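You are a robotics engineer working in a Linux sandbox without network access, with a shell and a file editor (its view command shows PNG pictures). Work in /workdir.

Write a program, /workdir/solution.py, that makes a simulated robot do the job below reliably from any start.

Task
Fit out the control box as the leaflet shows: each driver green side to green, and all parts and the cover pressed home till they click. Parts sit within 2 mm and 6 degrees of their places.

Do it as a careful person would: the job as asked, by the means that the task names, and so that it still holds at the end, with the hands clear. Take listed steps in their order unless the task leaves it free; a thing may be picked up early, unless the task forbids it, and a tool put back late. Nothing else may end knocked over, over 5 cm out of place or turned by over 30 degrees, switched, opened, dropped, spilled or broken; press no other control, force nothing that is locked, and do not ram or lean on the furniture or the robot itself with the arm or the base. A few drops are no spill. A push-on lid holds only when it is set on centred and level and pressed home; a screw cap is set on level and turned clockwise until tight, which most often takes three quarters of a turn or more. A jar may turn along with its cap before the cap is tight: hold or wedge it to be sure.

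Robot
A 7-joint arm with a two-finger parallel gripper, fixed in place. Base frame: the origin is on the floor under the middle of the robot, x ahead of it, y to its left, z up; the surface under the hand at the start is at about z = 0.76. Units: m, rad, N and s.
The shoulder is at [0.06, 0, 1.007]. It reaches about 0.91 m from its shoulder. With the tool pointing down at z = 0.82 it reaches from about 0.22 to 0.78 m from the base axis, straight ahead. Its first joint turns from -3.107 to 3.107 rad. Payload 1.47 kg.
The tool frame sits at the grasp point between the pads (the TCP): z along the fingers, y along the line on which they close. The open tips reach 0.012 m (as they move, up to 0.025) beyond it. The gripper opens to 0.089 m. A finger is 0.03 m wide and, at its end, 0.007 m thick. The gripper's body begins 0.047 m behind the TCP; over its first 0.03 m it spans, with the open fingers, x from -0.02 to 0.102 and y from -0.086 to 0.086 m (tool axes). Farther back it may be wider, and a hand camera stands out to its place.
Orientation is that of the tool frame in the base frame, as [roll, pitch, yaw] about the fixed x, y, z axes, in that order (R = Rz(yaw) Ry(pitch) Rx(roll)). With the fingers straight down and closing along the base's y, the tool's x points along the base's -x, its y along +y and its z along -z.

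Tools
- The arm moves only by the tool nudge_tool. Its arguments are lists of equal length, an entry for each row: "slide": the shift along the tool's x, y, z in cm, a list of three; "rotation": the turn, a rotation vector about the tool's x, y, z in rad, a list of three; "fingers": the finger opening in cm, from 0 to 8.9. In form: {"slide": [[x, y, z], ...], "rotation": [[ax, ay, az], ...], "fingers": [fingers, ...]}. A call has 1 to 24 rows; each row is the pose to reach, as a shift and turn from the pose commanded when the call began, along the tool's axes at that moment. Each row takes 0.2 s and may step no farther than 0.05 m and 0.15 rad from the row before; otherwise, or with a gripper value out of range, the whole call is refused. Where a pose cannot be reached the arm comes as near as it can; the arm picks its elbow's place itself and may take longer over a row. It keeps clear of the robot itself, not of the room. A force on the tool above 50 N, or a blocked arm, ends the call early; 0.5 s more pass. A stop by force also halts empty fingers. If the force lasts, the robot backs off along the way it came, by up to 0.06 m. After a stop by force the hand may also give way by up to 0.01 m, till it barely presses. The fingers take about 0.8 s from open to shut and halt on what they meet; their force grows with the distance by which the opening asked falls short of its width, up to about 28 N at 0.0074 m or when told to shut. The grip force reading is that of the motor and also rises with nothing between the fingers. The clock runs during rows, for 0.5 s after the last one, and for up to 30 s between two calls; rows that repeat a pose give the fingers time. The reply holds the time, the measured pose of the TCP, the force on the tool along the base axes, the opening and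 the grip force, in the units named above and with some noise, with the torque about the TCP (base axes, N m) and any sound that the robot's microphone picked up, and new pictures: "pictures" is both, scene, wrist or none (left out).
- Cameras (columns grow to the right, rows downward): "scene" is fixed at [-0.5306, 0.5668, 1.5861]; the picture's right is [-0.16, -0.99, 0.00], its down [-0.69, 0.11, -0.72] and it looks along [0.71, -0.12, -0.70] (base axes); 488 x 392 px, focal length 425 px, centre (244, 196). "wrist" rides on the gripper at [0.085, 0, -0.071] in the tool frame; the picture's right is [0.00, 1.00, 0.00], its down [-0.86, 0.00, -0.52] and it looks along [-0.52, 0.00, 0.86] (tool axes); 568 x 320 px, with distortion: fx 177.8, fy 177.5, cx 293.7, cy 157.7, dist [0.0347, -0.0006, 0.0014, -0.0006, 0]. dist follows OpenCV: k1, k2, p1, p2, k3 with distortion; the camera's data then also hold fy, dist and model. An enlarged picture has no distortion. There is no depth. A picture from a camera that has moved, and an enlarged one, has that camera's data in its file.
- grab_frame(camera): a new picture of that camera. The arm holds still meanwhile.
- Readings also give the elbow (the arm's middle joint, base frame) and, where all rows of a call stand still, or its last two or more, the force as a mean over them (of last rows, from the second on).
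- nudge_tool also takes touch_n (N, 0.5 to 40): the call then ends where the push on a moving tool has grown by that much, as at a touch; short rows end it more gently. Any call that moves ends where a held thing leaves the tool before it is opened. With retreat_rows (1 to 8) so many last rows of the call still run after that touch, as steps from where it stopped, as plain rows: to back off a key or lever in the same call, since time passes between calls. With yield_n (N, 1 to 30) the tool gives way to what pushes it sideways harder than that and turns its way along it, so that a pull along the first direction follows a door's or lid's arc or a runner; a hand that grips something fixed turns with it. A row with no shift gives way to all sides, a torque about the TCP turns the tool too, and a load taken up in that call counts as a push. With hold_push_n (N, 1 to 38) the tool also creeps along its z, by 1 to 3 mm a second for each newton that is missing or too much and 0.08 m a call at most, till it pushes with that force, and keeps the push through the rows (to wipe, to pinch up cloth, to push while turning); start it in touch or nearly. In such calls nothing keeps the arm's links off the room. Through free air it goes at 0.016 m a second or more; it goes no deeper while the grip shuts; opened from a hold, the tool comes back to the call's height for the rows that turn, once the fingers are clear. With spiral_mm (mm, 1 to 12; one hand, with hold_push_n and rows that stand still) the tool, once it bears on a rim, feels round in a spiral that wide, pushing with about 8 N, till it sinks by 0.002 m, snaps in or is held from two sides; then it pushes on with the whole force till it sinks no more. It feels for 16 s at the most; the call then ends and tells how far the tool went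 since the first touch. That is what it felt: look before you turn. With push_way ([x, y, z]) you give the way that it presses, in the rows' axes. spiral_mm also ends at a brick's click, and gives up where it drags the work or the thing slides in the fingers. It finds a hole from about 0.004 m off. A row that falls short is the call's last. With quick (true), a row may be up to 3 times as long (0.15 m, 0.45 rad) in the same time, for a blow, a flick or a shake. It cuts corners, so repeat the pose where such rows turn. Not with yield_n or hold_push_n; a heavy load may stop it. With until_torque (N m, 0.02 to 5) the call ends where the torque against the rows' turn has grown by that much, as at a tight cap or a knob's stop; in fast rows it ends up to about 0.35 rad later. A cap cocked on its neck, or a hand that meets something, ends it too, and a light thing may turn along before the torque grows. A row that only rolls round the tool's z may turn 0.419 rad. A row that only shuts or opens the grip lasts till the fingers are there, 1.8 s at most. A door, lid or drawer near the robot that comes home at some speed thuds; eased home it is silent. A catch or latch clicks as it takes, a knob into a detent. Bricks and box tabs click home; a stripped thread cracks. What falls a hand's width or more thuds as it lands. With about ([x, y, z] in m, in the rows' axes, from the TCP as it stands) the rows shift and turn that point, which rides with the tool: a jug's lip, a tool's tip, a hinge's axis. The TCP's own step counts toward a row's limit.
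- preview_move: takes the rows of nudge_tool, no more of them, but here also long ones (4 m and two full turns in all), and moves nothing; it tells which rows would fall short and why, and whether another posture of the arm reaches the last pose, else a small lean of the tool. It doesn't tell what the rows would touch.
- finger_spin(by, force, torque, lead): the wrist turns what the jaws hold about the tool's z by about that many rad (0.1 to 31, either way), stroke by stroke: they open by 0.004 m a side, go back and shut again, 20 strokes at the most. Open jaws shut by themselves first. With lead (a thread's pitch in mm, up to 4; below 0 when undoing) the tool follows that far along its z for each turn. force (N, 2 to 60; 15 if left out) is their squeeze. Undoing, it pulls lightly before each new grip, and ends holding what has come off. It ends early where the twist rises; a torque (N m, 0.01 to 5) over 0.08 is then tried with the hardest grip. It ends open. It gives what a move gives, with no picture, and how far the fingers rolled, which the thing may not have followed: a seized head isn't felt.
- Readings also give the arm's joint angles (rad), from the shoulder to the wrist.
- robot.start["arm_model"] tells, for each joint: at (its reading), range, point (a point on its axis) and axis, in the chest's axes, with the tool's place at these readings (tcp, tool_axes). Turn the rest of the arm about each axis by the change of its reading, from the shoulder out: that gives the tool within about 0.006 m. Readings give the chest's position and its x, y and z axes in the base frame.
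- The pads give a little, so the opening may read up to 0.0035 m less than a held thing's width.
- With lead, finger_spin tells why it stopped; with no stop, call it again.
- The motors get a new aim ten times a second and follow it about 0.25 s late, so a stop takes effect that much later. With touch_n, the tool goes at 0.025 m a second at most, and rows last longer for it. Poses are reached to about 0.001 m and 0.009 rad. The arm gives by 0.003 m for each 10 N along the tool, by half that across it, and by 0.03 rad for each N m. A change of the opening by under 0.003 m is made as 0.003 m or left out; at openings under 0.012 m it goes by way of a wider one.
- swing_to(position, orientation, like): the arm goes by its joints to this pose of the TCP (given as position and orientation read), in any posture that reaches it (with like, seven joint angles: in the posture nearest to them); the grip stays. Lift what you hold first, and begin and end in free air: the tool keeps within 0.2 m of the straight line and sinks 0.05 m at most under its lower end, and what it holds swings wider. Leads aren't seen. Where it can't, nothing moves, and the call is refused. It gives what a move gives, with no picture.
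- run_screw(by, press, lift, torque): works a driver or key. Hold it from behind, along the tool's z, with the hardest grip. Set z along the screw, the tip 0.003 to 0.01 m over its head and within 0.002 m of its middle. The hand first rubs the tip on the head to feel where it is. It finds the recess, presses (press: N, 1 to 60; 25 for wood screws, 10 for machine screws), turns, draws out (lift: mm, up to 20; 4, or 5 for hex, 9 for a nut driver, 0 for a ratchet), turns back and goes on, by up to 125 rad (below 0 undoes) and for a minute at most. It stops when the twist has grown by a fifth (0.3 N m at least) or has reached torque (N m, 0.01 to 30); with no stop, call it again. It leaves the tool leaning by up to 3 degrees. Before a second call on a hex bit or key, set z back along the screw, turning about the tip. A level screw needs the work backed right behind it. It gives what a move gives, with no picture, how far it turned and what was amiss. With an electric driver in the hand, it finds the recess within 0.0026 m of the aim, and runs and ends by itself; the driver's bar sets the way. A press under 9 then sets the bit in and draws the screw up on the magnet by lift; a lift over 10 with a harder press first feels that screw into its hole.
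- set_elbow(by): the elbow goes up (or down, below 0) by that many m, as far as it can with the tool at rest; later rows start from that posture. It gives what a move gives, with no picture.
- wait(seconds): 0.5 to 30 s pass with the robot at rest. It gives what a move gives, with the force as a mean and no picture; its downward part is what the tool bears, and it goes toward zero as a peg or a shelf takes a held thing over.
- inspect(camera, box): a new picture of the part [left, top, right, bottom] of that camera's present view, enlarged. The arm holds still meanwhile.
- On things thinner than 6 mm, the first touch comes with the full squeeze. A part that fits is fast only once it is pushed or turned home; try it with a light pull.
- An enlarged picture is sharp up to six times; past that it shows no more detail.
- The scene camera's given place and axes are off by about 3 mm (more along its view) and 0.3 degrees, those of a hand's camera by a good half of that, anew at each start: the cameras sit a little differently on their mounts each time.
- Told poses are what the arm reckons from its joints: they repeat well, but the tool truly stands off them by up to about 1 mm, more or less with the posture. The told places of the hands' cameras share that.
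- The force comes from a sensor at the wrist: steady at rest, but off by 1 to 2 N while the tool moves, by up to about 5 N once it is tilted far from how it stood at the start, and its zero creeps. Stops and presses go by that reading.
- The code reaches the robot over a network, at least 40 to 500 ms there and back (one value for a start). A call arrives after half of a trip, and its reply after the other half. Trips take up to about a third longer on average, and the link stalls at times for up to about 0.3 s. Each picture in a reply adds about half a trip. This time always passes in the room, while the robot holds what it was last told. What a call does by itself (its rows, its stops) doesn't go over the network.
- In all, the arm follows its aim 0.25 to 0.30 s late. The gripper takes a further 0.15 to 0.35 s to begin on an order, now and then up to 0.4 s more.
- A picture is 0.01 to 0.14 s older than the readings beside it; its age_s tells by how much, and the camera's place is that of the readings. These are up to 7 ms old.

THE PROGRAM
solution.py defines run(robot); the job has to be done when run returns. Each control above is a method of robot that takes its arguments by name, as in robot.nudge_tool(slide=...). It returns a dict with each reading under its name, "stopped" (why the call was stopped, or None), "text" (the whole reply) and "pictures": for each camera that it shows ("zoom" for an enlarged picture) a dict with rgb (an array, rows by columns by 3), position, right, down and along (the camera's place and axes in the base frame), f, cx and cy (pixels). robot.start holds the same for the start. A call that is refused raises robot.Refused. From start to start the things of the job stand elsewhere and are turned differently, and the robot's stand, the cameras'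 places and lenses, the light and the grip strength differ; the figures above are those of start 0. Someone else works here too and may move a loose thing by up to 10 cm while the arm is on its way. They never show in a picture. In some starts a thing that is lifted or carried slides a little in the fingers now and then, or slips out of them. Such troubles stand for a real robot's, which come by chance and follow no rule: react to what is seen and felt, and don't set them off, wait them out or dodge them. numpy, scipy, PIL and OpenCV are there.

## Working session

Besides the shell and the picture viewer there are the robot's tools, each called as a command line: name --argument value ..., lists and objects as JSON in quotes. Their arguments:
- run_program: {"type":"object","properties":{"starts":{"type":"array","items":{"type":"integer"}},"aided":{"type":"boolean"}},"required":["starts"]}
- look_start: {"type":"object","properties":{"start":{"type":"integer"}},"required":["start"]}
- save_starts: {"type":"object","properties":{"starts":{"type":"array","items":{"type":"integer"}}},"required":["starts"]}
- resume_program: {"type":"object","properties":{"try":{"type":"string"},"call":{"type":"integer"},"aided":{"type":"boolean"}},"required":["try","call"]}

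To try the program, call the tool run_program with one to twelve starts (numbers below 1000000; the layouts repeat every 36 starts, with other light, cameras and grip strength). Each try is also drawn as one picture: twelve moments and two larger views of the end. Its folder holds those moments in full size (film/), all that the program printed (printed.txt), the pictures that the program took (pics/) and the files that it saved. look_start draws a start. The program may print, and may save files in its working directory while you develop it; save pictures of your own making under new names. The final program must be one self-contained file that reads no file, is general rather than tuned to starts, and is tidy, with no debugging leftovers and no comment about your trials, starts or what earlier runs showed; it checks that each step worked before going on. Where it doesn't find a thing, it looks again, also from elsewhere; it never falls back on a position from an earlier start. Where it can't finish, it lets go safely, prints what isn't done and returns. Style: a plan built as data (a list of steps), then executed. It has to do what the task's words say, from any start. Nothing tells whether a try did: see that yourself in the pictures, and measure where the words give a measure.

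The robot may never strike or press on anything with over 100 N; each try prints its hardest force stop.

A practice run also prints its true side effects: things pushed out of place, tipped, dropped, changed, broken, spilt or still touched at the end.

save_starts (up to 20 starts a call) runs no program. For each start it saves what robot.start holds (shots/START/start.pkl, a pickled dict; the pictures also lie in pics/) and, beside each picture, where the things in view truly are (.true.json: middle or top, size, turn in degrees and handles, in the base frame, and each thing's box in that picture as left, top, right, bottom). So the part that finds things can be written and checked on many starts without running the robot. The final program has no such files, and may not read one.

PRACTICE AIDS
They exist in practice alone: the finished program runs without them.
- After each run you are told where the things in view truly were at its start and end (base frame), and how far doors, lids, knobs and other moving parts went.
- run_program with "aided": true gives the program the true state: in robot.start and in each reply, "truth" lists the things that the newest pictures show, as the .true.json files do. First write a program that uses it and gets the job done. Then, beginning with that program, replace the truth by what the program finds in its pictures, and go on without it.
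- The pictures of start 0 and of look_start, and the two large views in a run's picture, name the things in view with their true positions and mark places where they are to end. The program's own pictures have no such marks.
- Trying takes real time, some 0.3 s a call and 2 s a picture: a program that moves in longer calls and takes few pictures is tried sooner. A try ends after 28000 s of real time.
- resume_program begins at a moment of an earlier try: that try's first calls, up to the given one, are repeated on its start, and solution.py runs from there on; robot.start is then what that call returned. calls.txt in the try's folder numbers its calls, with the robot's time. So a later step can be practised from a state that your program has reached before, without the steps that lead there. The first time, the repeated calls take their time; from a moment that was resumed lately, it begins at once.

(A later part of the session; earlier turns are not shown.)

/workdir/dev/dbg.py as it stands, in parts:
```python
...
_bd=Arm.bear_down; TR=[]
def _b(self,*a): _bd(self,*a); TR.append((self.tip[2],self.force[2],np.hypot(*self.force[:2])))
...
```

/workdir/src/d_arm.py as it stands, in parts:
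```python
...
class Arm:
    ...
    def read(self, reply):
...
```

```bash
cd /workdir && cat src/c_vision.py
```

```text
# ---------------------------------------------------------------- pictures

# Each colour: middle and half width of its hue (degrees), then ranges of saturation and brightness.
COLOURS = {
    "purple": (274, 22, 0.33, 2, 0.1, 2),
    "lilac": (276, 18, 0.16, 2, 0.55, 2),
    "peach": (37, 9, 0.15, 0.62, 0.85, 2),
    "red": (357, 11, 0.55, 2, 0.25, 2),
    "yellow": (51, 10, 0.5, 2, 0.5, 2),
    "blue": (219, 16, 0.45, 2, 0.15, 2),
    "green": (120, 34, 0.42, 2, 0.2, 2),
    "teal": (178, 16, 0.5, 2, 0.3, 2),
    "board": (150, 24, 0.4, 2, 0.06, 0.5),
    "black": (0, 200, -1, 0.5, -1, 0.36),
    "dark": (0, 200, -1, 2, -1, 0.17),
    "white": (0, 200, -1, 0.27, 0.45, 2),
    "smoke": (24, 30, 0.1, 0.58, 0.2, 0.62),
    "tan": (25, 9, 0.53, 0.9, 0.35, 2),
    "pink": (332, 26, 0.12, 0.5, 0.35, 2),
}
# What else a colour may look like, in deep shade or in glare.
GUISES = {"black": "dark", "purple": "lilac", "orange": "peach"}
# Colours close to the bench's: ranges of hue and richness, counted from the wood nearby.
NEAR_WOOD = {"wood": (-9, 8, -0.18, 0.13), "orange": (-13, 14, 0.11, 2), "brass": (8, 38, -0.4, 0.15)}


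def within(value, low, high, blur):
    return np.clip(np.minimum(value - low, high - value) / (2 * blur) + 0.5, 0, 1)


def camera_pose(picture):
    pose = shift(1000 * np.array(picture["position"]))
    pose[:3, :3] = Rotation.from_matrix(np.array([picture[k] for k in ("right", "down", "along")]).T).as_matrix()
    return pose


class View:
    """A picture without distortion, with the camera's pose and the things known to be in its way."""

    def __init__(self, picture, told, mount, gain, others=()):
        self.told, self.pose, self.others = told, told @ mount, others
        self.focal, self.centre = picture["f"], np.array([picture["cx"], picture["cy"]]) - 0.5
        self.rgb = cv2.GaussianBlur(picture["rgb"] * np.float32(gain / 255), (0, 0), 0.7)
        self.tones = np.sqrt(self.rgb)
        hue, self.saturation, self.brightness = cv2.split(cv2.cvtColor(self.rgb, cv2.COLOR_RGB2HSV))
        self.hue = hue - 18 * (self.brightness - 0.7)
        self.richness = self.saturation + 0.3 * self.brightness
        self.maps = {}

    @property
    def eye(self):
        return self.pose[:3, 3]

    def colour(self, name):
        """For each pixel, from 0 to 1, how well it fits a colour."""
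        if name not in self.maps:
            guise = self.colour(GUISES[name]) * (1 - self.colour("ground")) if name in GUISES else 0
            self.maps[name] = np.maximum(self.classify(name), guise)
        return self.maps[name]

    def beyond_wood(self, values, usual):
        """How far the values lie above those of the wood around each pixel."""
        tan = self.colour("tan") * (np.abs(self.richness - 0.89) < 0.11)
        return values - (cv2.blur(values * tan, (151, 151)) + 0.03 * usual) / (cv2.blur(tan, (151, 151)) + 0.03)

    def classify(self, name):
        if name == "ground":
            return np.maximum(self.colour("wood"), self.colour("pink"))
        if name in NEAR_WOOD:
            hue = self.beyond_wood(self.hue, 25)
            richness = self.beyond_wood(self.richness, 0.88)
            return (within(hue, *NEAR_WOOD[name][:2], 2.5) * within(richness, *NEAR_WOOD[name][2:], 0.04)
                    * (1 - self.colour("dark")))
        middle, half, *ranges = COLOURS[name]
        return (within(wrap(self.hue - middle, 360), -half, half, 3) * within(self.saturation, *ranges[:2], 0.06)
                * within(self.brightness, *ranges[2:], 0.05))

    def evidence(self, name):
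        """For each pixel, how much it speaks for (1) or against (-1) a surface of that colour."""
        if (name,) not in self.maps:
            other = (1 - self.colour("ground")) * (0.45 + 0.7 * self.colour("dark"))
            self.maps[name,] = np.maximum(2 * self.colour(name), other) - 1
        return self.maps[name,]

    def project(self, points):
        seen = (points - self.eye) @ self.pose[:3, :3]
        return seen[..., :2] / np.maximum(seen[..., 2:], 1e-3) * self.focal + self.centre

    def shows(self, points):
        pixels = self.project(points)
        return ((pixels > 2) & (pixels < np.array(self.rgb.shape[1::-1]) - 3)).all(-1)

    def outline(self, shape, pose):
        """A picture that is 1 within a thing's outline, and a little beyond."""
        hull = cv2.convexHull(np.int32(np.clip(self.project(carry(pose, shape.corners)), -9999, 9999)))
        return cv2.polylines(cv2.fillConvexPoly(np.zeros_like(self.hue), hull, 1.0), [hull], True, 1.0, 4)

    def uncovered(self, name):
        """A colour where it doesn't belong to one of the known things."""
        known = [self.outline(shape, pose) for shape, pose in self.others if name in shape.colours]
        return self.colour(name) * (1 - np.max(known + [np.zeros_like(self.hue)], 0))

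    def sample(self, image, points):
        """The image's values where a table of points is seen; 0 outside the picture."""
        pixels = self.project(points).astype(np.float32)
        return cv2.remap(image, pixels[..., 0], pixels[..., 1], cv2.INTER_LINEAR)


# ---------------------------------------------------------------- fitting shapes to pictures

Matches = namedtuple("Matches", "points normals offsets weights")


def depth_of(things, eye, rays):
    """Distance, in ray lengths, to the nearest of some (shape, pose) pairs."""
    hits = [shape.cast(carry(inverse(pose), eye), rays @ pose[:3, :3])[0] for shape, pose in things]
    return np.min(hits + [np.full(len(rays), np.inf)], 0)


def visible_edges(view, shape, pose):
    """Points on the edges in sight: place, direction, normal, and the colours on both sides."""
    eye = carry(inverse(pose), view.eye)
    rays = shape.edge_points - eye
    normals = np.cross(shape.edge_ways, unit(rays))
    keep = np.flatnonzero(view.shows(carry(pose, shape.edge_points)) & (np.linalg.norm(normals, axis=1) > 0.3))
    keep = keep[shape.cast(eye, rays[keep])[0] > 0.9997]
    rays, normals, ways = rays[keep], unit(normals[keep]), shape.edge_ways[keep]
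    colours, faces, clear = [], [], True
    for side in (-0.25, 0.25):
        _, block, face = shape.cast(eye, rays + side * normals)
        colours.append(np.where(block < 0, -1, shape.colour[block]))
        faces.append(face)
        clear &= depth_of(view.others, view.eye, (rays + 3 * side * normals) @ pose[:3, :3].T) > 1
    keep = clear & ((colours[0] != colours[1]) | ((faces[0] != faces[1]) & (colours[0] >= 0)))
    return (carry(pose, eye + rays[keep]), ways[keep] @ pose[:3, :3].T, normals[keep] @ pose[:3, :3].T,
            colours[0][keep], colours[1][keep])


def match_edges(view, shape, pose, reach):
    """How far, across each edge in sight, the best fitting edge of the picture lies."""
    points, ways, normals, before, after = visible_edges(view, shape, pose)
    if not len(points):
        return Matches(points, normals, np.zeros(0), np.zeros(0))
    pixel = np.linalg.norm(points.mean(0) - view.eye) / view.focal
    step = max(pixel / 2, reach / 14)
    count = max(int(reach / step), 2)
    offsets = np.arange(-count - 5, count + 6) * step
    lines = points[:, None] + offsets[:, None] * normals[:, None]
    tones = sum(view.sample(view.tones, lines + k * pixel * ways[:, None]) for k in (-2, 0, 2)) / 3
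    slope = np.linalg.norm(tones[:, 5:-3] - tones[:, 3:-5], axis=2)
    fits = np.array([view.sample(view.colour(name), lines) for name in shape.colours])
    rows = np.arange(len(points))
    one, other = fits[before, rows], fits[after, rows]
    one, other = np.where(before[:, None] < 0, 1 - other, one), np.where(after[:, None] < 0, 1 - one, other)
    agree = (0.3 + np.maximum(one[:, :-10], one[:, 2:-8])) * (0.3 + np.maximum(other[:, 10:], other[:, 8:-2])) / 1.69
    left, middle, right = slope[:, :-2], slope[:, 1:-1], slope[:, 2:]
    quality = ((middle >= left) & (middle >= right)) * middle / (middle + 0.03) * agree
    best = (quality * np.exp(-(offsets[5:-5] / max(reach, 2 * step)) ** 2)).argmax(1)
    left, middle, right = left[rows, best], middle[rows, best], right[rows, best]
    found = offsets[best + 5] + step * np.clip((right - left) / (2 * (2 * middle - left - right) + 1e-6), -1, 1)
    return Matches(points, normals, found, quality[rows, best] * np.where(before == after, 0.4, 1))


def motion_rows(matches, frame):
    """How each match's offset changes with a small shift and turn along and about a frame's axes."""
    normals = matches.normals @ frame[:3, :3]
    return np.c_[normals, np.cross(carry(inverse(frame), matches.points), normals)]


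def robust_step(rows, offsets, weights, scale, slack, drift):
    """The small motion that best explains the offsets, held back by a prior of the given slack."""
    step, prior = np.zeros(rows.shape[1]), 1 / np.asarray(slack, float) ** 2
    for _ in range(5):
        trust = weights / (1 + ((offsets - rows @ step) / scale) ** 2) / (4 * scale) ** 2
        step = np.linalg.solve((rows.T * trust) @ rows + np.diag(prior), (rows.T * trust) @ offsets - prior * drift)
    return step


def moved(pose, step):
    return pose @ shift(step[:3]) @ turn(step[3:])


FREE = (20, 20, 20, 0.5, 0.5, 0.5)
RESTING = (20, 20, 0.5, 1e-4, 1e-4, 0.5)
FLAT = (20, 20, 0.01, 1e-4, 1e-4, 0.5)


def fit(shape, pose, views, reaches, slack=FREE, level=False):
    """The pose near the given one at which the shape's edges lie on those of the pictures.

    The slack says how freely it may shift and turn, in its own axes or else in the room's.
    """
    drift = np.zeros(6)
    for reach in reaches:
        matches = Matches(*map(np.concatenate, zip(*[match_edges(v, shape, pose, reach) for v in views])))
        frame = shift(carry(pose, shape.middle)) if level else pose @ shift(shape.middle)
        step = robust_step(motion_rows(matches, frame), matches.offsets, matches.weights, reach / 3, slack, drift)
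        pose, drift = moved(frame, step) @ inverse(frame) @ pose, drift + step
    return pose


def support(shape, pose, views, reach=0.6):
    """How well, from 0 to 1, the pictures bear out the shape's edges."""
    matches = Matches(*map(np.concatenate, zip(*[match_edges(v, shape, pose, reach) for v in views])))
    return (matches.weights * np.exp(-(matches.offsets / (0.7 * reach)) ** 2)).sum() / (len(matches.weights) + 10)


def facing(eye, point):
    """A frame at a point with its z away from the eye."""
    frame = shift(point)
    along = unit(point - eye)
    across = unit(np.cross(along, X if abs(along[0]) < 0.9 else Y))
    frame[:3, :3] = np.array([across, np.cross(along, across), along]).T
    return frame


def square(count, pitch):
    steps = (np.arange(count) - (count - 1) / 2) * pitch
    return sheet(steps, steps, 0)


def colour_score(shape, pose, view):
    """The evidence for the shape's colours, summed over its outline, per mm squared."""
    pitch = shape.radius / 16
    points = carry(facing(view.eye, carry(pose, shape.middle)), square(34, pitch))
    rays = (points - view.eye).reshape(-1, 3)
    hit, block, _ = shape.cast(carry(inverse(pose), view.eye), rays @ pose[:3, :3])
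    seen = np.flatnonzero(np.isfinite(hit) & view.shows(view.eye + rays))
    values = np.array([view.sample(view.evidence(name), points).ravel() for name in shape.colours])
    return values[shape.colour[block[seen]], seen].sum() * pitch ** 2


@lru_cache(None)
def portraits(shape):
    """Small pictures of a shape's colours from all round, and the frames that they were drawn in."""
    k = np.arange(200) + 0.5
    up = 1 - k / 100
    ways = np.c_[np.sqrt(1 - up ** 2) * np.cos(2.4 * k), np.sqrt(1 - up ** 2) * np.sin(2.4 * k), up]
    frames, pictures = [], []
    for eye in shape.middle + 175 * ways:
        frames.append(facing(eye, shape.middle))
        _, block, _ = shape.cast(eye, carry(frames[-1], square(48, shape.radius / 24)).reshape(-1, 3) - eye)
        colours = np.where(block < 0, -1, shape.colour[block]).reshape(24, 2, 24, 2)
        pictures.append([(colours == c).mean((1, 3)) for c in range(len(shape.colours))])
    return frames, np.array(pictures, np.float32).reshape(len(frames), -1)


def rough_poses(shape, view, near, count):
    """The unlike poses, near a point, in which the shape's colours fit the picture best."""
    frames, pictures = portraits(shape)
    pitch, slide = shape.radius / 12, 8
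    maps = [cv2.GaussianBlur(view.evidence(name), (0, 0), 1.2) for name in shape.colours]
    found = []
    for roll in np.arange(36) * np.pi / 18:
        frame = facing(view.eye, near) @ turn(roll * Z)
        patch = np.array([view.sample(m, carry(frame, square(24 + 2 * slide, pitch))) for m in maps])
        windows = sliding_window_view(patch, (24, 24), (1, 2)).transpose(1, 2, 0, 3, 4)
        scores = pictures @ windows.reshape(-1, pictures.shape[1]).T
        for k in np.argsort(-scores.max(1))[:12]:
            offset = (np.array(divmod(scores[k].argmax(), 2 * slide + 1)) - slide) * pitch
            found.append((scores[k].max(), frame @ shift([*offset, 0]) @ inverse(frames[k])))
    poses = []
    for _, pose in sorted(found, key=lambda f: -f[0]):
        if len(poses) < count and all(np.trace(pose[:3, :3].T @ p[:3, :3]) < 2.85 for p in poses):
            poses.append(pose)
    return poses


def colour_shares(shape, pose, view, colour):
    """How much of the colour seen around a shape lies within its outline, and how much of the outline it fills."""
    points = carry(facing(view.eye, carry(pose, shape.middle)), square(50, shape.radius / 16))
    rays = (points - view.eye).reshape(-1, 3)
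    seen = view.sample(view.uncovered(colour), points).ravel()
    inside = seen[np.isfinite(depth_of([(shape, pose)], view.eye, rays))]
    return inside.sum() / (seen.sum() + 10), inside.sum() / (len(inside) + 1)


def find_pose(shape, views, near, things, expected):
    """How well the pictures show a loose part near a point, among known things, and its pose."""
    def along_sight(pose, view, floor):
        way = unit(carry(pose, shape.middle) - view.eye)
        return shift(way * (floor - shape.lowest(pose)) / way[2]) @ pose

    def rated(pose, slack, bonus, give=1.5):
        pose = fit(shape, pose, views, (2.5, 1.8, 1.2, 0.8), slack, level=True)
        corners = carry(pose, shape.corners)
        sunk = np.clip((surface(things, corners) - corners[:, 2]).max() - give, 0, 5)
        score = bonus * support(shape, pose, views) - 0.04 * sunk
        return score + 0.25 * sum(colour_score(shape, pose, view) for view in views) / shape.radius ** 2, score, pose

    def tried(pose, view):
        floor = surface(things, carry(pose, [shape.middle]))[0]
        rest = along_sight(shape.settled(pose, shape.lowest(pose)), view, floor)
        return [rated(pose, FREE, 1), rated(rest, RESTING, 1.15)]

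    results = [rated(pose, RESTING, 1.5, PIN + 1.5) for pose in expected]
    lowest = surface(things, near + square(3, 12).reshape(-1, 3)).min()
    for view in views:
        for pose in rough_poses(shape, view, near, 4):
            poses = [along_sight(pose, view, lowest + rise) for rise in (0, 3, 6, 10, 15, 20, 26)]
            results += tried(max(poses, key=lambda p: sum(colour_score(shape, p, v) for v in views)), view)
    best = max(results, key=lambda result: result[0])[2]
    for axis, view in product((X, Y, Z), views):
        results += tried(best @ turn_about(shape.middle, np.pi * axis), view)
    dice = np.random.default_rng(0)
    for k in range(24):
        results.sort(key=lambda result: -result[0])
        pose = results[k % 3][2]
        jolt = shift(dice.normal(0, (0.8, 0.8, 2))) @ turn_about(carry(pose, shape.middle), dice.normal(0, 0.1, 3))
        results += tried(jolt @ pose, views[k % 2])
    return max(results, key=lambda result: result[0])[1:]


def peaks(scores, spacing, count):
    """The indices of the highest points of a map, each some way from the others."""
    scores, found = scores.copy(), []
    for _ in range(count):
        i, j = np.unravel_index(scores.argmax(), scores.shape)
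        found.append((i, j))
        scores[max(i - spacing, 0):i + spacing + 1, max(j - spacing, 0):j + spacing + 1] = -np.inf
    return found


def standing_poses(shape, view, grid, count):
    """The likeliest poses of a big thing on the bench, within a grid of points 4 mm apart."""
    raised = grid + Z * 0.75 * shape.hi[:, 2].max()
    maps = [view.sample(view.evidence(name), raised) for name in shape.colours]
    maps.append(0.5 * view.sample(view.colour("ground") - 0.5, grid))
    margin, eye = int(shape.radius / 4) + 2, 3000 * Z
    maps = [np.pad(m, margin) for m in maps]
    yaws, scores = np.arange(72) * np.pi / 36, []
    for yaw in yaws:
        points = carry(turn(-yaw * Z), square(2 * margin + 1, 4))
        block = shape.cast(eye, points.reshape(-1, 3) - eye)[1].reshape(points.shape[:2])
        colours = np.where(block < 0, len(shape.colours), shape.colour[block])
        colours[np.linalg.norm(points, axis=2) > 4 * margin] = -1
        scores.append(sum(cv2.matchTemplate(m, np.float32(colours == k), cv2.TM_CCORR) for k, m in enumerate(maps)))
    scores, grid_yaw = np.array(scores), heading(grid[1, 0] - grid[0, 0])
    return [shift(grid[i, j]) @ turn(Z * (grid_yaw + yaws[scores[:, i, j].argmax()]))
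            for i, j in peaks(scores.max(0), 15, count)]


def spots(view, colour, grid):
    """Part-sized patches of a colour within a grid of points 2 mm apart, as (score, place) pairs."""
    seen = view.sample(view.uncovered(colour), grid)
    _, patch, sizes, _ = cv2.connectedComponentsWithStats(cv2.dilate(np.uint8(seen > 0.5), np.ones((2, 2))))
    seen[(patch > 0) & (sizes[patch, 2:4].max(2) > 22)] *= 0.2
    radii = 2 * np.linalg.norm(square(29, 1), axis=2)
    ring = within(radii, 19, 27, 1)
    scores = (cv2.filter2D(seen, -1, 4 * within(radii, -9, 13, 4))
              * (0.15 + cv2.filter2D(view.sample(view.colour("ground"), grid), -1, ring / ring.sum()) ** 2))
    scores *= scores >= cv2.dilate(scores, np.ones((5, 5)))
    return [(scores[p], grid[p]) for p in peaks(scores, 9, 6) if scores[p] > 8]


def perched_poses(views, near):
    """Poses of the cover as it may lie aslant on something near a point, found from its fan's white grille."""
    radii = 2 * np.linalg.norm(square(29, 1), axis=2)
    disc, ring = within(radii, -9, 17, 1), within(radii, 21, 27, 1)
    grids = np.array([near * [1, 1, 0] + Z * (BENCH + height) + square(130, 2) for height in range(56, 104, 2)])
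    scores = []
    for view in views:
        wires = np.maximum(view.tones.min(2) - cv2.GaussianBlur(view.tones.min(2), (0, 0), 4), 0)
        scores.append([cv2.filter2D(view.sample(wires, g), -1, disc / disc.sum() - ring / ring.sum()) for g in grids])
    grille, slants = grids.reshape(-1, 3)[np.min(scores, 0).argmax()], np.arange(-4, 5) * 0.13
    poses = [shift(grille) @ turn(slant) @ turn(yaw * Z) @ shift(-58 * Z)
             for slant, yaw in product(lattice(slants, slants, [0]), np.arange(18) * np.pi / 18)]
    poses = [pose for pose in poses if -5 < COVER.lowest(pose) - BENCH < (22 if pose[2, 2] > 0.999 else 6)]
    poses.sort(key=lambda pose: -support(COVER, pose, views, 4))
    return [fit(COVER, pose, views, (6, 4, 3, 2, 1.5, 1), (5, 5, 5, 0.2, 0.2, 0.2)) for pose in poses[:8]]


def front_edge(view):
    """A frame on the bench's front edge, x pointing into the bench, and the edge's contrast."""
    chroma = view.saturation * within(view.hue, 10, 40, 3)
    lines = sheet(np.arange(250, 760, 4), np.arange(-450, 451, 10), BENCH)
    found = []
    for angle in np.radians(np.arange(-80, 81)):
        points = carry(turn(angle * Z), lines)
        values, seen = view.sample(chroma, points), view.shows(points)
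        step = ((values[3:] - values[:-3]) * (seen[3:] & seen[:-3])).mean(1)
        found.append((step.max(), angle, 256 + 4 * step.argmax()))
    contrast, angle, distance = max(found)
    return turn(angle * Z) @ shift([distance, 0, BENCH]), contrast


def calibrate(shape, pose, views):
    """The error of the camera's mount, found together with the pose of a thing on the bench."""
    mount, drift = np.eye(4), np.zeros(12)
    slack = FLAT + (2, 2, 3, 0.004, 0.004, 0.004)
    for reach in (5, 4, 3, 2, 1.5, 1, 0.8, 0.6):
        rows, offsets, weights = [], [], []
        for view in views:
            view.pose = view.told @ mount
            matches = match_edges(view, shape, pose, reach)
            rows.append(np.c_[motion_rows(matches, pose), -motion_rows(matches, view.pose)])
            offsets.append(matches.offsets)
            weights.append(matches.weights / 4)
        step = robust_step(*map(np.concatenate, (rows, offsets, weights)), reach / 3, slack, drift)
        pose, mount, drift = moved(pose, step[:6]), moved(mount, step[6:]), drift + step
    return pose, mount
```

```bash
cd /workdir && cat src/e_room.py; cat dev/mk.sh dev/dbg.py dev/full.py dev/brief.sh
```

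```text
# ---------------------------------------------------------------- the bench and what is on it

def bench_grid(edge, pitch, height, depths):
    """Points on the stretch of bench where the things of the job may lie."""
    return carry(edge, sheet(np.arange(*depths, pitch), np.arange(-800, 800, pitch), height))


class Room:
    """What is known of the bench, and how to move over it without touching anything."""

    def __init__(self, arm):
        self.arm = arm
        self.edge = None
        self.poses = {}
        self.clamps = []
        self.fitted = []
        self.views = []
        self.details = []
        self.emptied = []
        self.doubted = []
        self.carried, self.load = None, NOTHING
        self.stale = False

    def parts(self):
        """The parts in the box, as (shape, pose) pairs."""
        return [(part.shape, self.poses[BOX] @ part.seat) for part in self.fitted]

    def things(self):
        return [thing for thing in self.poses.items() if thing[0] is not self.carried] + self.parts()

    def relief(self, middle):
        """A function for the height of what stands under points near a place, or within a margin of them."""
        heights = surface(self.things(), (middle + square(241, 1)).reshape(-1, 3)).reshape(241, 241)
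        grown = [cv2.dilate(heights, np.ones((size, size))) for size in (1, 3, 5, 7)]

        def ground(points, margin=1):
            cells = np.clip(points - middle + 120.5, 0, 240).astype(int)
            return grown[margin][cells[..., 0], cells[..., 1]]
        return ground

    def refit(self, shape, views):
        """Make a big thing's pose better with close pictures of a piece of it."""
        poses = self.poses[shape], fit(shape, self.poses[shape], views, (3, 2, 1.5, 1), (2, 2, 0.01, 1e-4, 1e-4, 0.02))
        self.poses[shape] = max(poses, key=lambda pose: support(shape, pose, views, 1))

    def remember(self, view, more=()):
        """Note which of a picture's rays end on the bench or on a known thing."""
        view.clear = cv2.erode(cv2.medianBlur(view.colour("ground"), 3), np.ones((2, 2)))
        for shape, pose in [*self.things(), *more]:
            if shape is not TRAY:
                view.clear = np.maximum(view.clear, view.outline(shape, pose))
        view.clear[int(max(view.centre[1] + PALM_SLOPE * view.focal, 0)):] = 0
        return view

    def doubt(self, points, views, margin):
        """For each row of points, how many were never seen to be clear."""
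        height = np.maximum(points[..., 2:] - BENCH - margin, 0)
        clear = (self.depth(points) < 12) | (height[..., 0] > 290)
        for view, share in product(views, (0, 0.5, 1)):
            column = points * [1, 1, 0] + Z * (BENCH + share * height)
            clear = np.maximum(clear, view.sample(view.clear, column))
        return np.clip(1.6 - 2 * clear, 0, 1).sum(1)

    def risk(self, points, views, margin):
        """For each row of points, how many are in doubt or come near a known thing."""
        flat = points.reshape(-1, 3)
        near = np.zeros(len(flat))
        for shape, pose in self.things() + self.clamps:
            local = carry(inverse(pose), flat)
            close = np.linalg.norm(local - shape.middle, axis=1) < shape.radius + margin
            near[close] = np.maximum(near[close], np.clip(1.5 - 1.5 * shape.distance(local[close]) / margin, 0, 2))
        return 2 * near.reshape(points.shape[:2]).sum(1) + self.doubt(points, views, margin)

    def depth(self, points):
        """How far the points lie behind the bench's front edge."""
        return carry(inverse(self.edge), points)[..., 0]

    def body_risk(self, poses, extra=NOTHING):
        points = np.r_[BODY_POINTS, self.load, extra]
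        return 2 * self.risk(np.array([carry(pose, points) for pose in poses]), self.views, 8)

    def best(self, poses, costs, extra=NOTHING):
        """The index of the pose that is easiest to reach and least likely to touch anything."""
        strains = np.array([self.arm.strain(pose) for pose in poses])
        if strains.min() > 100:
            raise NoRoom("out of reach")
        return (costs + np.where(strains > 100, np.inf, strains) + self.body_risk(poses, extra)).argmin()

    def aloft(self, pose, height, leeway, upright):
        """The pose raised to a height and shifted toward a lane behind the edge; if asked, with the fingers down."""
        tip = carry(pose, TIP)
        tip += Z * max(BENCH + height - tip[2], 0) + np.clip(125 - self.depth(tip), *leeway) * self.edge[:3, 0]
        return tool_at(tip, turn(upright * turn_onto(pose[:3, 2], -Z)) @ axes_of(pose))

    def route(self, up, over, spin, back, early, extra):
        """A way from one raised pose to another that climbs only where it must, and the cost of its climbing.

        It bends by `back` toward the robot, and makes the share `early` of its turn in its first half.
        """
        blend = [up] + glide(up, over, spin)
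        middle = (carry(up, TIP) + carry(over, TIP)) / 2 - back * self.edge[:3, 0]
        via = tool_at(middle, axes_of(blend[int(early * (len(blend) - 1))]))
        first = wrap(heading(via[:3, 1]) - heading(up[:3, 1]) - early * spin) + early * spin
        way, lifts = [up] + glide(up, via, first) + glide(via, over, spin - first), np.arange(0, 280, 25)
        table = [[self.arm.within_reach(shift(lift * Z) @ pose) for lift in lifts] for pose in way]
        levels = np.array([(self.body_risk(row, extra) + lifts / 80).argmin() if risk > 0.3 else 0
                           for row, risk in zip(table, self.body_risk([row[0] for row in table], extra))])
        apart = np.abs(np.arange(len(way)) - np.arange(len(way))[:, None])
        levels = (levels - np.maximum(apart - 1, 0)).max(1)
        return [row[k] for row, k in zip(table, levels)], lifts[levels].mean() / (20 if self.carried else 50)

    def sink(self, goal):
        """Come down to the goal warily, since somebody may have put a thing there."""
        tilting = abs(tilt_of(goal) - tilt_of(self.arm.pose)) > 0.2
        if self.arm.follow(glide(self.arm.aim, goal, pace=10), touch_n=12 if tilting else 6):
            self.stale = True
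            self.arm.rise(20)
            raise Trouble("something is in the way")

    def travel(self, goal):
        """Go to the goal by the lowest way that is clear; a load is kept over the bench, in case it slips."""
        arm = self.arm
        arm.untangle()
        extra = lattice([-16, 16], np.array([-1, 1]) * (arm.width / 2 + 10), [TIP[2] + 6])
        hang = carry(goal, TIP)[2] - carry(goal, np.r_[extra, self.load])[:, 2].min()
        far, spin = gap(arm.tip, carry(goal, TIP)) > 70, arm.spin_to(goal)
        height = hang + (14 if not far else 40 if self.carried else 70)
        # Turning while the hand leans much can turn the wrist over.
        hazard = 6 * max(tilt_of(arm.pose) - 0.3, tilt_of(goal) - 0.3, 0) * min(abs(spin) + far, 1.5)
        leeways = {(0, 0): 0, (0, 75): -1.5, (-80, 75): -1.2, (-160, 75): -1} if far and self.carried else {(0, 0): 0}
        ways = product((0,) if self.carried else (0, 120), (0.5, 0, 1), leeways, {0, hazard > 0.3})
        least = np.inf
        for cost, (back, early, leeway, upright) in sorted(
                (0.02 * w[0] + 0.3 * (w[1] != 0.5) + leeways[w[2]] - hazard * w[3], w) for w in ways):
            if cost < least - 0.2:
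                ends = [self.aloft(pose, height, leeway, upright) for pose in (arm.aim, goal)]
                way, climb = self.route(*ends, spin, back, early, extra)
                up, over = (tool_at(carry(way[k], TIP), axes_of(pose)) for k, pose in ((0, arm.aim), (-1, goal)))
                way = glide(arm.aim, up, pace=20) + glide(up, way[0]) + way[1:-1] + glide(way[-1], over)
                descent = glide(over, goal, pace=20)
                twist = max(abs(arm.wrist(pose)[1]) for pose in way)
                cost += climb + self.body_risk(way + descent, extra).sum() + 10 * max(twist - 2.9, 0)
                if cost < least:
                    least, chosen = cost, way + [pose for pose in descent if carry(pose, TIP)[2] > BENCH + hang + 60]
        if chosen[-1][2, 3] - goal[2, 3] < 8:
            arm.follow(chosen + glide(chosen[-1], goal, pace=20))
        else:
            arm.follow(chosen)
            self.sink(goal)

    def stand_over(self, point, offsets, yaw=None, spins=np.arange(-4, 5) / 2, tilt=0.0, unlike=None):
        """Go to where a point lies at one of some offsets in the tool's frame, to see it unlike from another eye."""
        bearing = heading(point - self.arm.shoulder)
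        yaw = bearing if yaw is None else yaw
        poses, costs = [], []
        for offset, spin, lean, rise in product(offsets, spins, (0, 0.15, 0.3, 0.45, 0.6), (0, 40, 90)):
            axes = turn(-lean * level(bearing + np.pi / 2)) @ tool_axes(yaw + spin, tilt)
            poses.append(tool_at(point, axes, offset + Z * rise))
            costs.append(abs(spin) + 2 * lean + rise / 20)
            if unlike is not None:
                apart = np.linalg.norm(unit(carry(poses[-1], CAMERA) - point) - unit(unlike - point))
                costs[-1] += 20 * max(0.5 - apart, 0)
        fingers = finger_points(self.arm.width)[::4]
        pose = poses[self.best(poses, costs, fingers)]
        if self.body_risk([pose], fingers)[0] > 10:
            raise NoRoom("the hand has no room to look")
        self.travel(pose)

    # ------------------------------------------------------------ the big things

    def make_out(self, view):
        """Find the bench's front edge and, roughly, the big things in a wide picture; tells whether it shows them."""
        edge, contrast = front_edge(view)
        grid, found = bench_grid(edge, 4, 0, (40, 330)), {}
        for shape in (BOX, COVER, TRAY):
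            poses = [fit(shape, pose, [view], (8, 6, 4, 3), FLAT) for pose in standing_poses(shape, view, grid, 5)]
            found[shape] = max(poses, key=lambda p: support(shape, p, [view], 3) + colour_score(shape, p, view) / 5e4)
        if contrast < 0.1 or support(BOX, found[BOX], [view], 3) < 0.1:
            return False
        if self.fitted and found[BOX][:3, 0] @ self.poses[BOX][:3, 0] < 0:
            found[BOX] = found[BOX] @ FLIPS[1]
        grid = bench_grid(edge, 4, 28, (100, 520))
        teal = cv2.blur(view.sample(view.evidence("teal"), grid), (27, 25))
        self.clamps = [(CLAMP, shift(grid[p] - 28 * Z) @ axes_of(edge)) for p in peaks(teal, 30, 1) if teal[p] > 0.2]
        self.poses, self.edge = found, edge
        self.views = [self.remember(view)]
        return True

    def overview(self):
        """Look at the bench from high above, if need be from several sides."""
        arm = self.arm
        arm.untangle()
        for bearing in (0, 0.6, -0.6):
            arm.rise_to(300)
            goal = tool_at(590 * level(bearing) + Z * (BENCH + 520), tool_axes(bearing, 0.4), CAMERA)
            arm.follow(glide(arm.aim, goal, arm.spin_to(goal)))
            arm.lift_elbow()
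            arm.set_gain()
            if self.make_out(arm.look()):
                return
        raise Trouble("the control box is nowhere to be seen")

    def measure_box(self):
        """Fit the box from three sides, which also tells how the camera sits on the hand."""
        arm, middle = self.arm, carry(self.poses[BOX], BOX.middle)
        views = []
        for spin, tilt in ((0.9, 0), (0, 0.3), (-0.9, 0)):
            self.stand_over(middle, [(35, 0, 115)], heading(middle) + spin, (0, -0.3, 0.3, -0.6, 0.6), tilt)
            views.append(arm.look(middle, 165, self.parts()))
            self.views.append(self.remember(arm.look()))
        pose, mount = calibrate(BOX, self.poses[BOX], views)
        if min(support(BOX, pose, [view], 1) for view in views) < 0.2:
            raise Trouble("the box is not where it was seen")
        self.poses[BOX], arm.mount = pose, mount
        for view in self.views + self.details:
            view.pose = view.told @ mount
        trays = [fit(TRAY, self.poses[TRAY] @ flip, self.details, (5, 3, 2, 1.5), FLAT) for flip in FLIPS]
        self.poses[TRAY] = max(trays, key=lambda tray: support(TRAY, tray, self.details, 1.5))

    def locate(self, shape):
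        """Find the box or the cover anew, since somebody may have moved it."""
        arm, near = self.arm, self.poses[shape][:3, 3] * [1, 1, 0] + Z * BENCH
        aside = np.array([60, 0, 30]) * (self.carried is COVER)
        self.stand_over(near, [aside + (45, 0, 250)])
        view = arm.look(near, 380)
        poses = [shift(near) @ turn(heading(self.poses[shape][:3, 0]) * Z)]
        poses += standing_poses(shape, view, near + square(64, 4), 2)
        poses = [fit(shape, pose, [view], (6, 4, 3, 2), FLAT) for pose in poses]
        pose = max(poses, key=lambda p: colour_score(shape, p, view))
        middle, views = carry(pose, shape.middle), []
        self.poses[shape] = pose
        for offset in ((70, 0, 130), (0, 30, 140)):
            self.stand_over(middle, [aside + offset])
            views.append(arm.look(middle, 200, self.parts() * (shape is BOX)))
        poses = [fit(shape, pose, views, (4, 3, 2, 1.5, 1), FLAT)]
        if shape is COVER and min(gap(place, self.poses[BOX][:3, 3]) for place in (near, middle)) < 160:
            poses += perched_poses(views, middle)
        self.poses[shape] = max(poses, key=lambda p: support(shape, p, views, 1.5))
        if support(shape, self.poses[shape], views, 1.5) < 0.15:
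            self.stale = True
            raise Trouble("the box or its cover is not where it was seen")
        return self.poses[shape]

    # ------------------------------------------------------------ the loose parts

    def scan(self, spot):
        """Two pictures from above that show the bench from front to back around a spot."""
        self.stand_over(spot, [(-20, 0, 345)], heading(self.edge[:3, 0]), (0,), 0.2)
        self.keep(self.arm.look())
        return [self.arm.look(spot + way * self.edge[:3, 0], 230, self.parts()) for way in (-85, 85)]

    def keep(self, view):
        """Add a wide picture to the first few and the last few."""
        self.views = self.views[:6] + self.views[6:][-3:] + [self.remember(view)]

    def survey(self, stations=(-60, 230), depths=(170,)):
        """Scan the bench at stations along its edge, counted from the box, and at depths behind the edge."""
        along = carry(inverse(self.edge), self.poses[BOX][:3, 3])[1]
        self.emptied, self.details = [], []
        for depth, station in product(depths, stations):
            spot = carry(self.edge, [depth, along + station, 0])
            if gap(spot, self.arm.shoulder) < 950:
                with suppress(NoRoom):
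                    self.details += self.scan(spot)

    def doubts(self, place):
        """How often something near this place has proved not to be the part that was sought."""
        return sum(gap(place, other) < 30 for other in self.doubted)

    def patches(self, colour, views, grid):
< truncated lines 273-285 >
... np.interp(self.depth(place), (280, 360), (1, 0.4)), place)
                     for score, place in self.patches(colour, self.details, bench_grid(self.edge, 2, 8, (0, 560)))
                     if all(gap(place, other) > 16 for other in self.emptied)]
        else:
            spot = near * [1, 1, 0] + Z * BENCH
            found = self.patches(colour, self.scan(spot), spot + 8 * Z + square(160, 2))
            found = [(score / (50 + gap(place, near)), place) for score, place in found]
        places = []
        for _, place in sorted(found, key=lambda spot: -spot[0]):
            if gap(place, self.arm.shoulder) < 880 and all(gap(place, other) > 16 for other in places):
                places.append(place)
        return places

    def close_look(self, colour, near):
        """Two close pictures of a part that should lie near a point, and the point made better."""
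        arm = self.arm
        self.stand_over(near, [(60, 0, 100)], heading(near - arm.shoulder) + 1.3 * np.sin(2 * self.doubts(near)))
        self.keep(arm.look())
        found = self.patches(colour, [arm.look(near, 120, self.parts())], near + square(50, 2))
        if not found:
            return None, near
        near = max(found, key=lambda spot: spot[0] / (15 + gap(spot[1], near)))[1]
        first = arm.look(near, 80, self.parts())
        offsets = [(-10, 30, 100), (-10, -30, 100), (45, 85, 95), (45, -85, 95)]
        self.stand_over(near, offsets, heading(arm.pose[:3, 0]), (0, -0.4, 0.4), unlike=first.eye)
        return [first, arm.look(near, 80, self.parts())], near
#!/bin/bash
# mk.sh [extra files]: concatenates src/*.py and extras -> solution.py
cd /workdir; cat src/*.py "$@" > solution.py; python3 -m py_compile solution.py


import pickle,time,functools,os,glob as _glob
np.set_printoptions(precision=2,suppress=True,linewidth=200)
GAIN=[1.]; LOG=open('log.txt','w'); PICS=[]; T0=time.time(); TRUTH={}; DATA=[]; CLOCK=[0]; COUNT=[None]; CUR=[None]
def log(*a): __builtins__['print'](*a,file=LOG) if isinstance(__builtins__,dict) else __builtins__.print(*a,file=LOG); LOG.flush()
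def print(*a): log('>>',*a,'[t=%.0f call %s]'%(CLOCK[0],COUNT[0] and COUNT[0].n))
_vi=View.__init__
def _init(self,picture,*k): _vi(self,picture,*k); self.pic={**picture,'gain':k[2]}
View.__init__=_init
def _overlay(v,things,around,size,out=200,label=''):
    im=(v.rgb[...,::-1]*255).clip(0,255).astype(np.uint8)
    c=v.project(around); h=size/2*v.focal/np.linalg.norm(around-v.eye); sc=out/2/h
    M=np.array([[sc,0,out/2-sc*c[0]],[0,sc,out/2-sc*c[1]]]); im=cv2.warpAffine(im,M,(out,out),flags=cv2.INTER_CUBIC)
    for sh,p in things:
        for q in v.project(visible_edges(v,sh,p)[0]): cv2.circle(im,tuple(int(x) for x in np.round((M@[*q,1])*4)),2,(255,255,0),-1,cv2.LINE_AA,2)
    cv2.putText(im,'%d %s'%(len(PICS),label),(3,14),0,0.45,(0,0,0),3); cv2.putText(im,'%d %s'%(len(PICS),label),(3,14),0,0.45,(255,255,255),1)
    PICS.append(im)
def _save():
    for k in range(0,len(PICS),40):
        P=PICS[k:k+40]; P=P+[np.zeros_like(P[0])]*(-len(P)%8)
        cv2.imwrite('ov%d.png'%(k//40),np.concatenate([np.concatenate(P[i:i+8],1) for i in range(0,len(P),8)]))
    np.save('ov.npy',np.array(PICS))
def _desc(p): return '%s tilt %.0f head %.0f'%(p[:3,3].round(0),np.degrees(np.arccos(np.clip(p[2,2],-1,1))),np.degrees(heading(p[:3,0] if abs(p[2,2])>.7 else p[:3,2])))
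def _wrap(cls,name,after=None):
    f=getattr(cls,name)
    @functools.wraps(f)
    def g(self,*a,**k):
        r=f(self,*a,**k)
        if after: after(self,r,*a,**k)
        else: log('  ',name)
        return r
    setattr(cls,name,g)
_read=Arm.read
def _rd(self,r):
    s=_read(self,r); tx=r.get('text',''); CLOCK[0]=r['clock']
    snd=[l for l in tx.split('\n') if 'heard' in l]
    if (s and 'as much as was asked' not in s) or (snd and 'snap' not in snd[0]): log('     STOP',s and s[:70],snd,'tip',self.tip.round(0),'F',self.force,'w',self.width)
    return s
Arm.read=_rd
NM={'purple':'motor driver','orange':'extruder driver','red':'ten-amp fuse','yellow':'twenty-amp fuse','blue':'bed relay'}
def _true(name,point):
    C=[t for t in TRUTH.get('t',[]) if t['name']==name]
    return min(C,key=lambda t:np.linalg.norm(np.array(t['centre'])*1000-point)) if C else None
_fp=find_pose
def find_pose(shape,views,near,things,expected):
    r=_fp(shape,views,near,things,expected); _keep(dict(kind='pose',shape=shape,views=views,near=near,things=things,expected=expected,truth=TRUTH.get('t',[]),result=r)); return r
def _keep(d):
    with open('data.pkl','ab') as f: _P(f).dump(d)
def _ex(self,r,part,near,expected):
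    e=''
    if r[1] is not None:
        mid=carry(r[1],part.shape.middle); t=_true(NM[part.colour],mid)
        if t:
            d=mid-np.array(t['centre'])*1000; dt=np.degrees(np.arccos(np.clip(r[1][2,2],-1,1)))-t['tilt']
            e='err %.1f,%.0f'%(np.linalg.norm(d),dt)+(' WRONG' if (np.linalg.norm(d)>4 or abs(dt)>7) and r[0]>.28 else '')
        _overlay(self.fresh[1],[(part.shape,r[1])],mid,56,label='%.2f'%r[0])
    log('  examine',near.round(0),'%.2f'%r[0],_desc(r[1]) if r[1] is not None else '',e,'pic',len(PICS)-1)
_wrap(Hand,'examine',_ex)
def _ch(s,r,o):
    g,c=r
    if g: log('   grasp %.1f tip'%c,carry(g.tool,TIP).round(0),'z',g.tool[:3,2].round(2),'cam %.1f open %.0f/%.0f cov %.2f strain %.1f'%(heading(g.tool[:3,0]),g.opening,g.width,coverage(g.tool,g.cheeks),s.arm.strain(g.tool)),'risk %.1f %.1f'%(s.finger_risk(g.tool[None],[g.opening])[0],s.room.body_risk([g.tool])[0]))
_wrap(Hand,'choose',_ch)
_wrap(Hand,'lift_alone',lambda s,r:log('   weight %.2f'%(s.tare-s.arm.force[2])))
_wrap(Hand,'shove',lambda s,r,part,pose:log('   SHOVE',pose[:3,3].round(0),'->',r[:3,3].round(0),'z',s.arm.pose[:3,2].round(2)))
_fe=Arm.feel
def _feel(self,goal,*a,**k):
    r=_fe(self,goal,*a,**k); d=self.pose[2,3]-goal[2,3]
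    if d>7: log('     early touch %.1f'%d,self.force)
    return r
Arm.feel=_feel
_wrap(Hand,'close_on',lambda s,r,*a,**k:log('   gripped w %.1f held'%s.arm.width,s.held[:3,3].round(1)))
_wrap(Hand,'choose_stage',lambda s,r:log('stage',s.stage[:3,3].round(0),'head %.2f'%heading(s.stage[:3,0]),'edge',s.room.edge[:3,3].round(0),'cover',s.room.poses[COVER][:3,3].round(0),'box',s.room.poses[BOX][:3,3].round(0),'mount',s.arm.mount[:3,3].round(1)))
_wrap(Room,'survey'); _wrap(Hand,'put_aside')
def _loc(s,r,shape):
    t=_true('control box' if shape is BOX else 'fan cover',r[:3,3]); v=LAST[-1]
    log('  located',_desc(r),t and (t['centre'],t['yaw']),'sup %.2f'%support(shape,r,LAST[-2:],1.5),'pic',len(PICS)); _overlay(v,[(shape,r)],carry(r,shape.middle),200)
    _keep(dict(kind='locate',shape=shape,views=LAST[-3:],result=r,truth=t))
_wrap(Room,'locate',_loc)
_look=Arm.look; LAST=[]
def _lk(self,*a,**k):
    v=_look(self,*a,**k); LAST.append(v); del LAST[:-4]; return v
Arm.look=_lk
_sh=Hand.see_held
def _see(self,shape,*a,**k):
    h0=self.held.copy(); r=_sh(self,shape,*a,**k)
    pose=self.arm.pose@self.held; d=inverse(h0)@self.held
    t=CUR[0] and _true(NM[CUR[0]],pose[:3,3]); e=''
    if t: e='tilt %.1f/%.0f err %s'%(np.degrees(np.arccos(pose[2,2])),t['tilt'],(carry(pose,shape.middle)-np.array(t['centre'])*1000).round(0))
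    log('   held %.2f d'%support(shape,pose,LAST[-1:]),d[:3,3].round(1),np.degrees(turn_vector(d)).round(1),e,'pic',len(PICS))
    _keep(dict(kind='held',shape=shape,view=LAST[-1],tool=self.arm.pose,before=h0,after=self.held,width=self.grasp.width,truth=t))
    _overlay(LAST[-1],[(shape,pose)],carry(pose,shape.middle),48 if shape is not COVER else 200)
    return r
Hand.see_held=_see
_sb=Job.see_box
def _seeb(self,views,*a,**k):
    b0=self.room.poses[BOX].copy(); r=_sb(self,views,*a,**k)
    d=inverse(b0)@self.room.poses[BOX]; log('   box',r,'%.2f'%support(BOX,self.room.poses[BOX],views,1),'d',d[:3,3].round(1),np.degrees(turn_vector(d)).round(1))
    if not r: v=views[-1]; _overlay(v,[(BOX,self.room.poses[BOX])],v.eye+v.pose[:3,2]*(785-v.eye[2])/v.pose[2,2],125)
    return r
Job.see_box=_seeb
_bd=Arm.bear_down; TR=[]
def _b(self,*a): _bd(self,*a); TR.append((self.tip[2],self.force[2],np.hypot(*self.force[:2])))
Arm.bear_down=_b
_pr=Arm.press
def _p(self,*a,**k):
    TR.clear(); z=self.tip[2]; r=None
    try: r=_pr(self,*a,**k); return r
    finally: log('   press',r and (r[0],round(r[1],1)),'z0 %.1f'%z,' '.join('%.1f@%.0f'%(z-t[0],t[1]) for t in TR),'side %.0f'%max([t[2] for t in TR]+[0]))
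Arm.press=_p
_to=Job.touch_off
def _t(self,part,seat):
    h=self.hand.held.copy(); _to(self,part,seat); log('   rim d',(inverse(h)@self.hand.held)[:3,3].round(1))
Job.touch_off=_t
def _si(s,r,part):
    seat=s.room.poses[BOX]@part.seat; t=_true(NM[part.colour],seat[:3,3])
    log('   sits',r,'share %.2f sup %.2f'%(colour_shares(part.shape,seat,LAST[-1],part.colour)[0],support(part.shape,seat,LAST[-1:],1)),t and (np.array(t['centre'])*1000-carry(seat,part.shape.middle)).round(0),'pic',len(PICS)); _overlay(LAST[-1],[(part.shape,seat)],carry(seat,part.shape.middle),50)
_wrap(Job,'sits',_si)
# ---- checkpoints
_SH={'BOX':BOX,'TRAY':TRAY,'COVER':COVER,**{'P%d'%k:p.shape for k,p in enumerate(PARTS)}}
class Counter:
    def __init__(s,robot,n=0): s._r=robot; s.n=n; s.start=robot.start; s.Refused=robot.Refused; COUNT[0]=s
    def __getattr__(s,name):
        f=getattr(s._r,name)
        def g(**k):
            s.n+=1; r=f(**k)
            if name=='inspect':
                TRUTH['t']=r.get('truth',[])
                for t in TRUTH['t']:
                    if t['name'] not in ('extruder driver','ten-amp fuse','twenty-amp fuse','bed relay','control box','antistatic holder')+('fan cover',)*bool(CUR[0]): continue
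                    c=np.array(t['centre'])*1000; o=TRUTH.get(t['name']); TRUTH[t['name']]=c
                    if o is not None and np.linalg.norm(c-o)>2.5 and t['name']!=NM.get(CUR[0]): log('     MOVED',t['name'],o,'->',c,'call',s.n)
            return r
        return g
class _P(pickle.Pickler):
    def persistent_id(s,o):
        if isinstance(o,Counter): return 'robot'
        if isinstance(o,Shape): return next((k for k,v in _SH.items() if v is o),None) or ('shape',o.blocks)
        if isinstance(o,Part): return ('part',[p.name for p in PARTS].index(o.name))
        if isinstance(o,Grasp): return ('grasp',tuple(o))
        if isinstance(o,View): return ('view',o.pic,(o.told,o.pose,o.others),getattr(o,'clear',np.zeros(0)).astype(np.float16))
class _U(pickle.Unpickler):
    def persistent_load(s,i):
        if i=='robot': return COUNT[0]
        if isinstance(i,str): return _SH[i]
        if i[0]=='shape': return Shape(i[1],50)
        if i[0]=='part': return PARTS[i[1]]
        if i[0]=='grasp': return Grasp(*i[1])
        v=View(i[1],i[2][0],np.eye(4),i[1].get('gain',GAIN[0]),i[2][2]); v.pose=i[2][1]; v.clear=i[3].astype(np.float32); return v
CKID='%05d'%(hash((time.time(),os.getpid()))%100000)
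def checkpoint(job,tag):
    d={n:{k:v for k,v in vars(o).items() if k not in('arm','room','hand')} for n,o in dict(job=job,arm=job.arm,room=job.room,hand=job.hand).items()}
    os.makedirs('/workdir/ck',exist_ok=True)
    _P(open('/workdir/ck/%s_%d_%s.pkl'%(CKID,job.arm.robot.n,tag),'wb')).dump(d); log('== ck %s_%d'%(CKID,job.arm.robot.n))
def restore(robot,key):
    Counter(robot,int(key.split('_')[1])); d=_U(open(_glob.glob('/workdir/ck/%s_*'%key)[0],'rb')).load()
    job=Job.__new__(Job); job.arm=Arm.__new__(Arm); job.room=Room.__new__(Room); job.hand=Hand.__new__(Hand)
    for n,o in dict(job=job,arm=job.arm,room=job.room,hand=job.hand).items(): vars(o).update(d[n])
    job.closed=getattr(job,'closed',False); job.room.arm=job.hand.arm=job.arm; job.hand.room=job.room
    return job
def run_steps(robot,steps,job=None):
    job=job or Job(Counter(robot))
    try:
        for k in steps:
            step=PLAN[k]; print(step.name); CUR[0]=step.arguments and step.arguments[0].colour
            for _ in range(step.tries):
                if k>1: checkpoint(job,str(k))
                if succeeds(lambda: step.action(job,*step.arguments),robot,1): break
                succeeds(job.recover,robot,4)
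            else: print('GAVE UP'); break
        import resource; print('END cpu %.0f rss %d'%(time.process_time(),resource.getrusage(0).ru_maxrss/1000),[resource.getrlimit(k) for k in (resource.RLIMIT_AS,resource.RLIMIT_CPU,resource.RLIMIT_DATA)])
    finally: _save()
    return job
import traceback
def succeeds(action,robot,tries):
    for _ in range(tries):
        try: action(); return True
        except (Trouble,robot.Refused) as t: print(f"  {t}")
        except Exception as t: print('  BUG',traceback.format_exc()[-700:])
    return False
_nu=Arm.nudge
def _nudge(self,poses,pressing=False,**o):
    r=None
    try: r=_nu(self,poses,pressing,**o); return r
    finally:
        m=inverse(poses[-1])@self.pose
        if r is not True and not pressing and self.width>0.5*(self.opening==0) and (np.linalg.norm(m[:3,3])>4 or np.linalg.norm(turn_vector(m))>.05): log('     SHORT %.0f %.2f'%(np.linalg.norm(m[:3,3]),np.linalg.norm(turn_vector(m))),'q',self.joints,'twist %.2f'%self.wrist(self.pose)[1],'tip',self.tip.round(0),'call',COUNT[0].n)
Arm.nudge=_nudge
_un=Arm.untangle
def _unt(self):
    q=self.joints.copy(); _un(self)
    if np.abs(q-self.joints).max()>.01: log('     UNTANGLE',q,'->',self.joints)
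Arm.untangle=_unt
_tr=Room.travel; _fo=Arm.follow; HI=[0]
def _trav(self,goal):
    if not self.carried: return _tr(self,goal)
    HI[0]=0; t=time.process_time()
    try: _tr(self,goal)
    finally:
        if HI[0]>110: log('     carried up to %.0f cpu %.1f'%(HI[0],time.process_time()-t))
def _fol(self,poses,**k):
    HI[0]=max([HI[0]]+[carry(p,TIP)[2]-BENCH for p in poses]); return _fo(self,poses,**k)
Room.travel=_trav; Arm.follow=_fol
def run(robot): run_steps(robot,range(len(PLAN)))
#!/bin/bash
# brief.sh run...: only the unusual lines of logs
for r in "$@"; do for d in /workdir/runs/${r}*; do echo "#### $(basename $d)"; python3 - $d/log.txt <<'P'
import sys,re
L=open(sys.argv[1]).read().split('\n'); out=[]
for l in L:
    s=l.strip()
    if s.startswith('>> fit') or s.startswith('>> put'): out.append(re.sub(r'>> (fit the )?','',s)); continue
    keep=any(k in s for k in('STOP','UNTANGLE','SHORT','SHOVE','early','MOVED','WRONG','GAVE','END','put_aside','False','stage','None')) or s.startswith('>>  ')
    m=re.match(r'examine \[.*?\] (-?[\d.]+)',s)
    if m and float(m.group(1))<0.36: keep=True
    m=re.search(r'risk ([\d.]+) ([\d.]+)',s)
    if m and (108>float(m.group(1))>4 or float(m.group(2))>2): keep=True
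    m=re.match(r'held ([\d.]+) d \[(.*?)\] \[(.*?)\]',s)
    if m and (float(m.group(1))<0.2 or max(abs(float(x)) for x in m.group(2).split())>1.5 or max(abs(float(x)) for x in m.group(3).split())>4): keep=True
    m=re.match(r'sits True share ([\d.]+)',s)
    if m and float(m.group(1))<0.65: keep=True
    if keep and "wire reel" not in s: out.append('    '+s[:170])
n=0
for o in out:
    n=n+1 if o.startswith(' ') else 0
    if n<=9: print(o)
    elif n==10: print('    ...')
P
done; done
```

```bash
cd /workdir && python3 - <<'E'
s=open('dev/dbg.py').read()
s=s.replace("def _b(self,*a): _bd(self,*a); TR.append((self.tip[2],self.force[2],np.hypot(*self.force[:2])))","def _b(self,*a):\n    r=_bd(self,*a); TR.append((self.tip[2],self.force[2],np.hypot(*self.force[:2]))); return r")
open('dev/dbg.py','w').write(s)
E
bash dev/mk.sh dev/dbg.py dev/full.py && awk 'length>120{print FILENAME": "FNR}' src/*.py; df -h /workdir | tail -1; du -sh runs ck
```

```text
/dev/vda        252G  8.6G   73G  11% /
2.6G	runs
4.6G	ck
```

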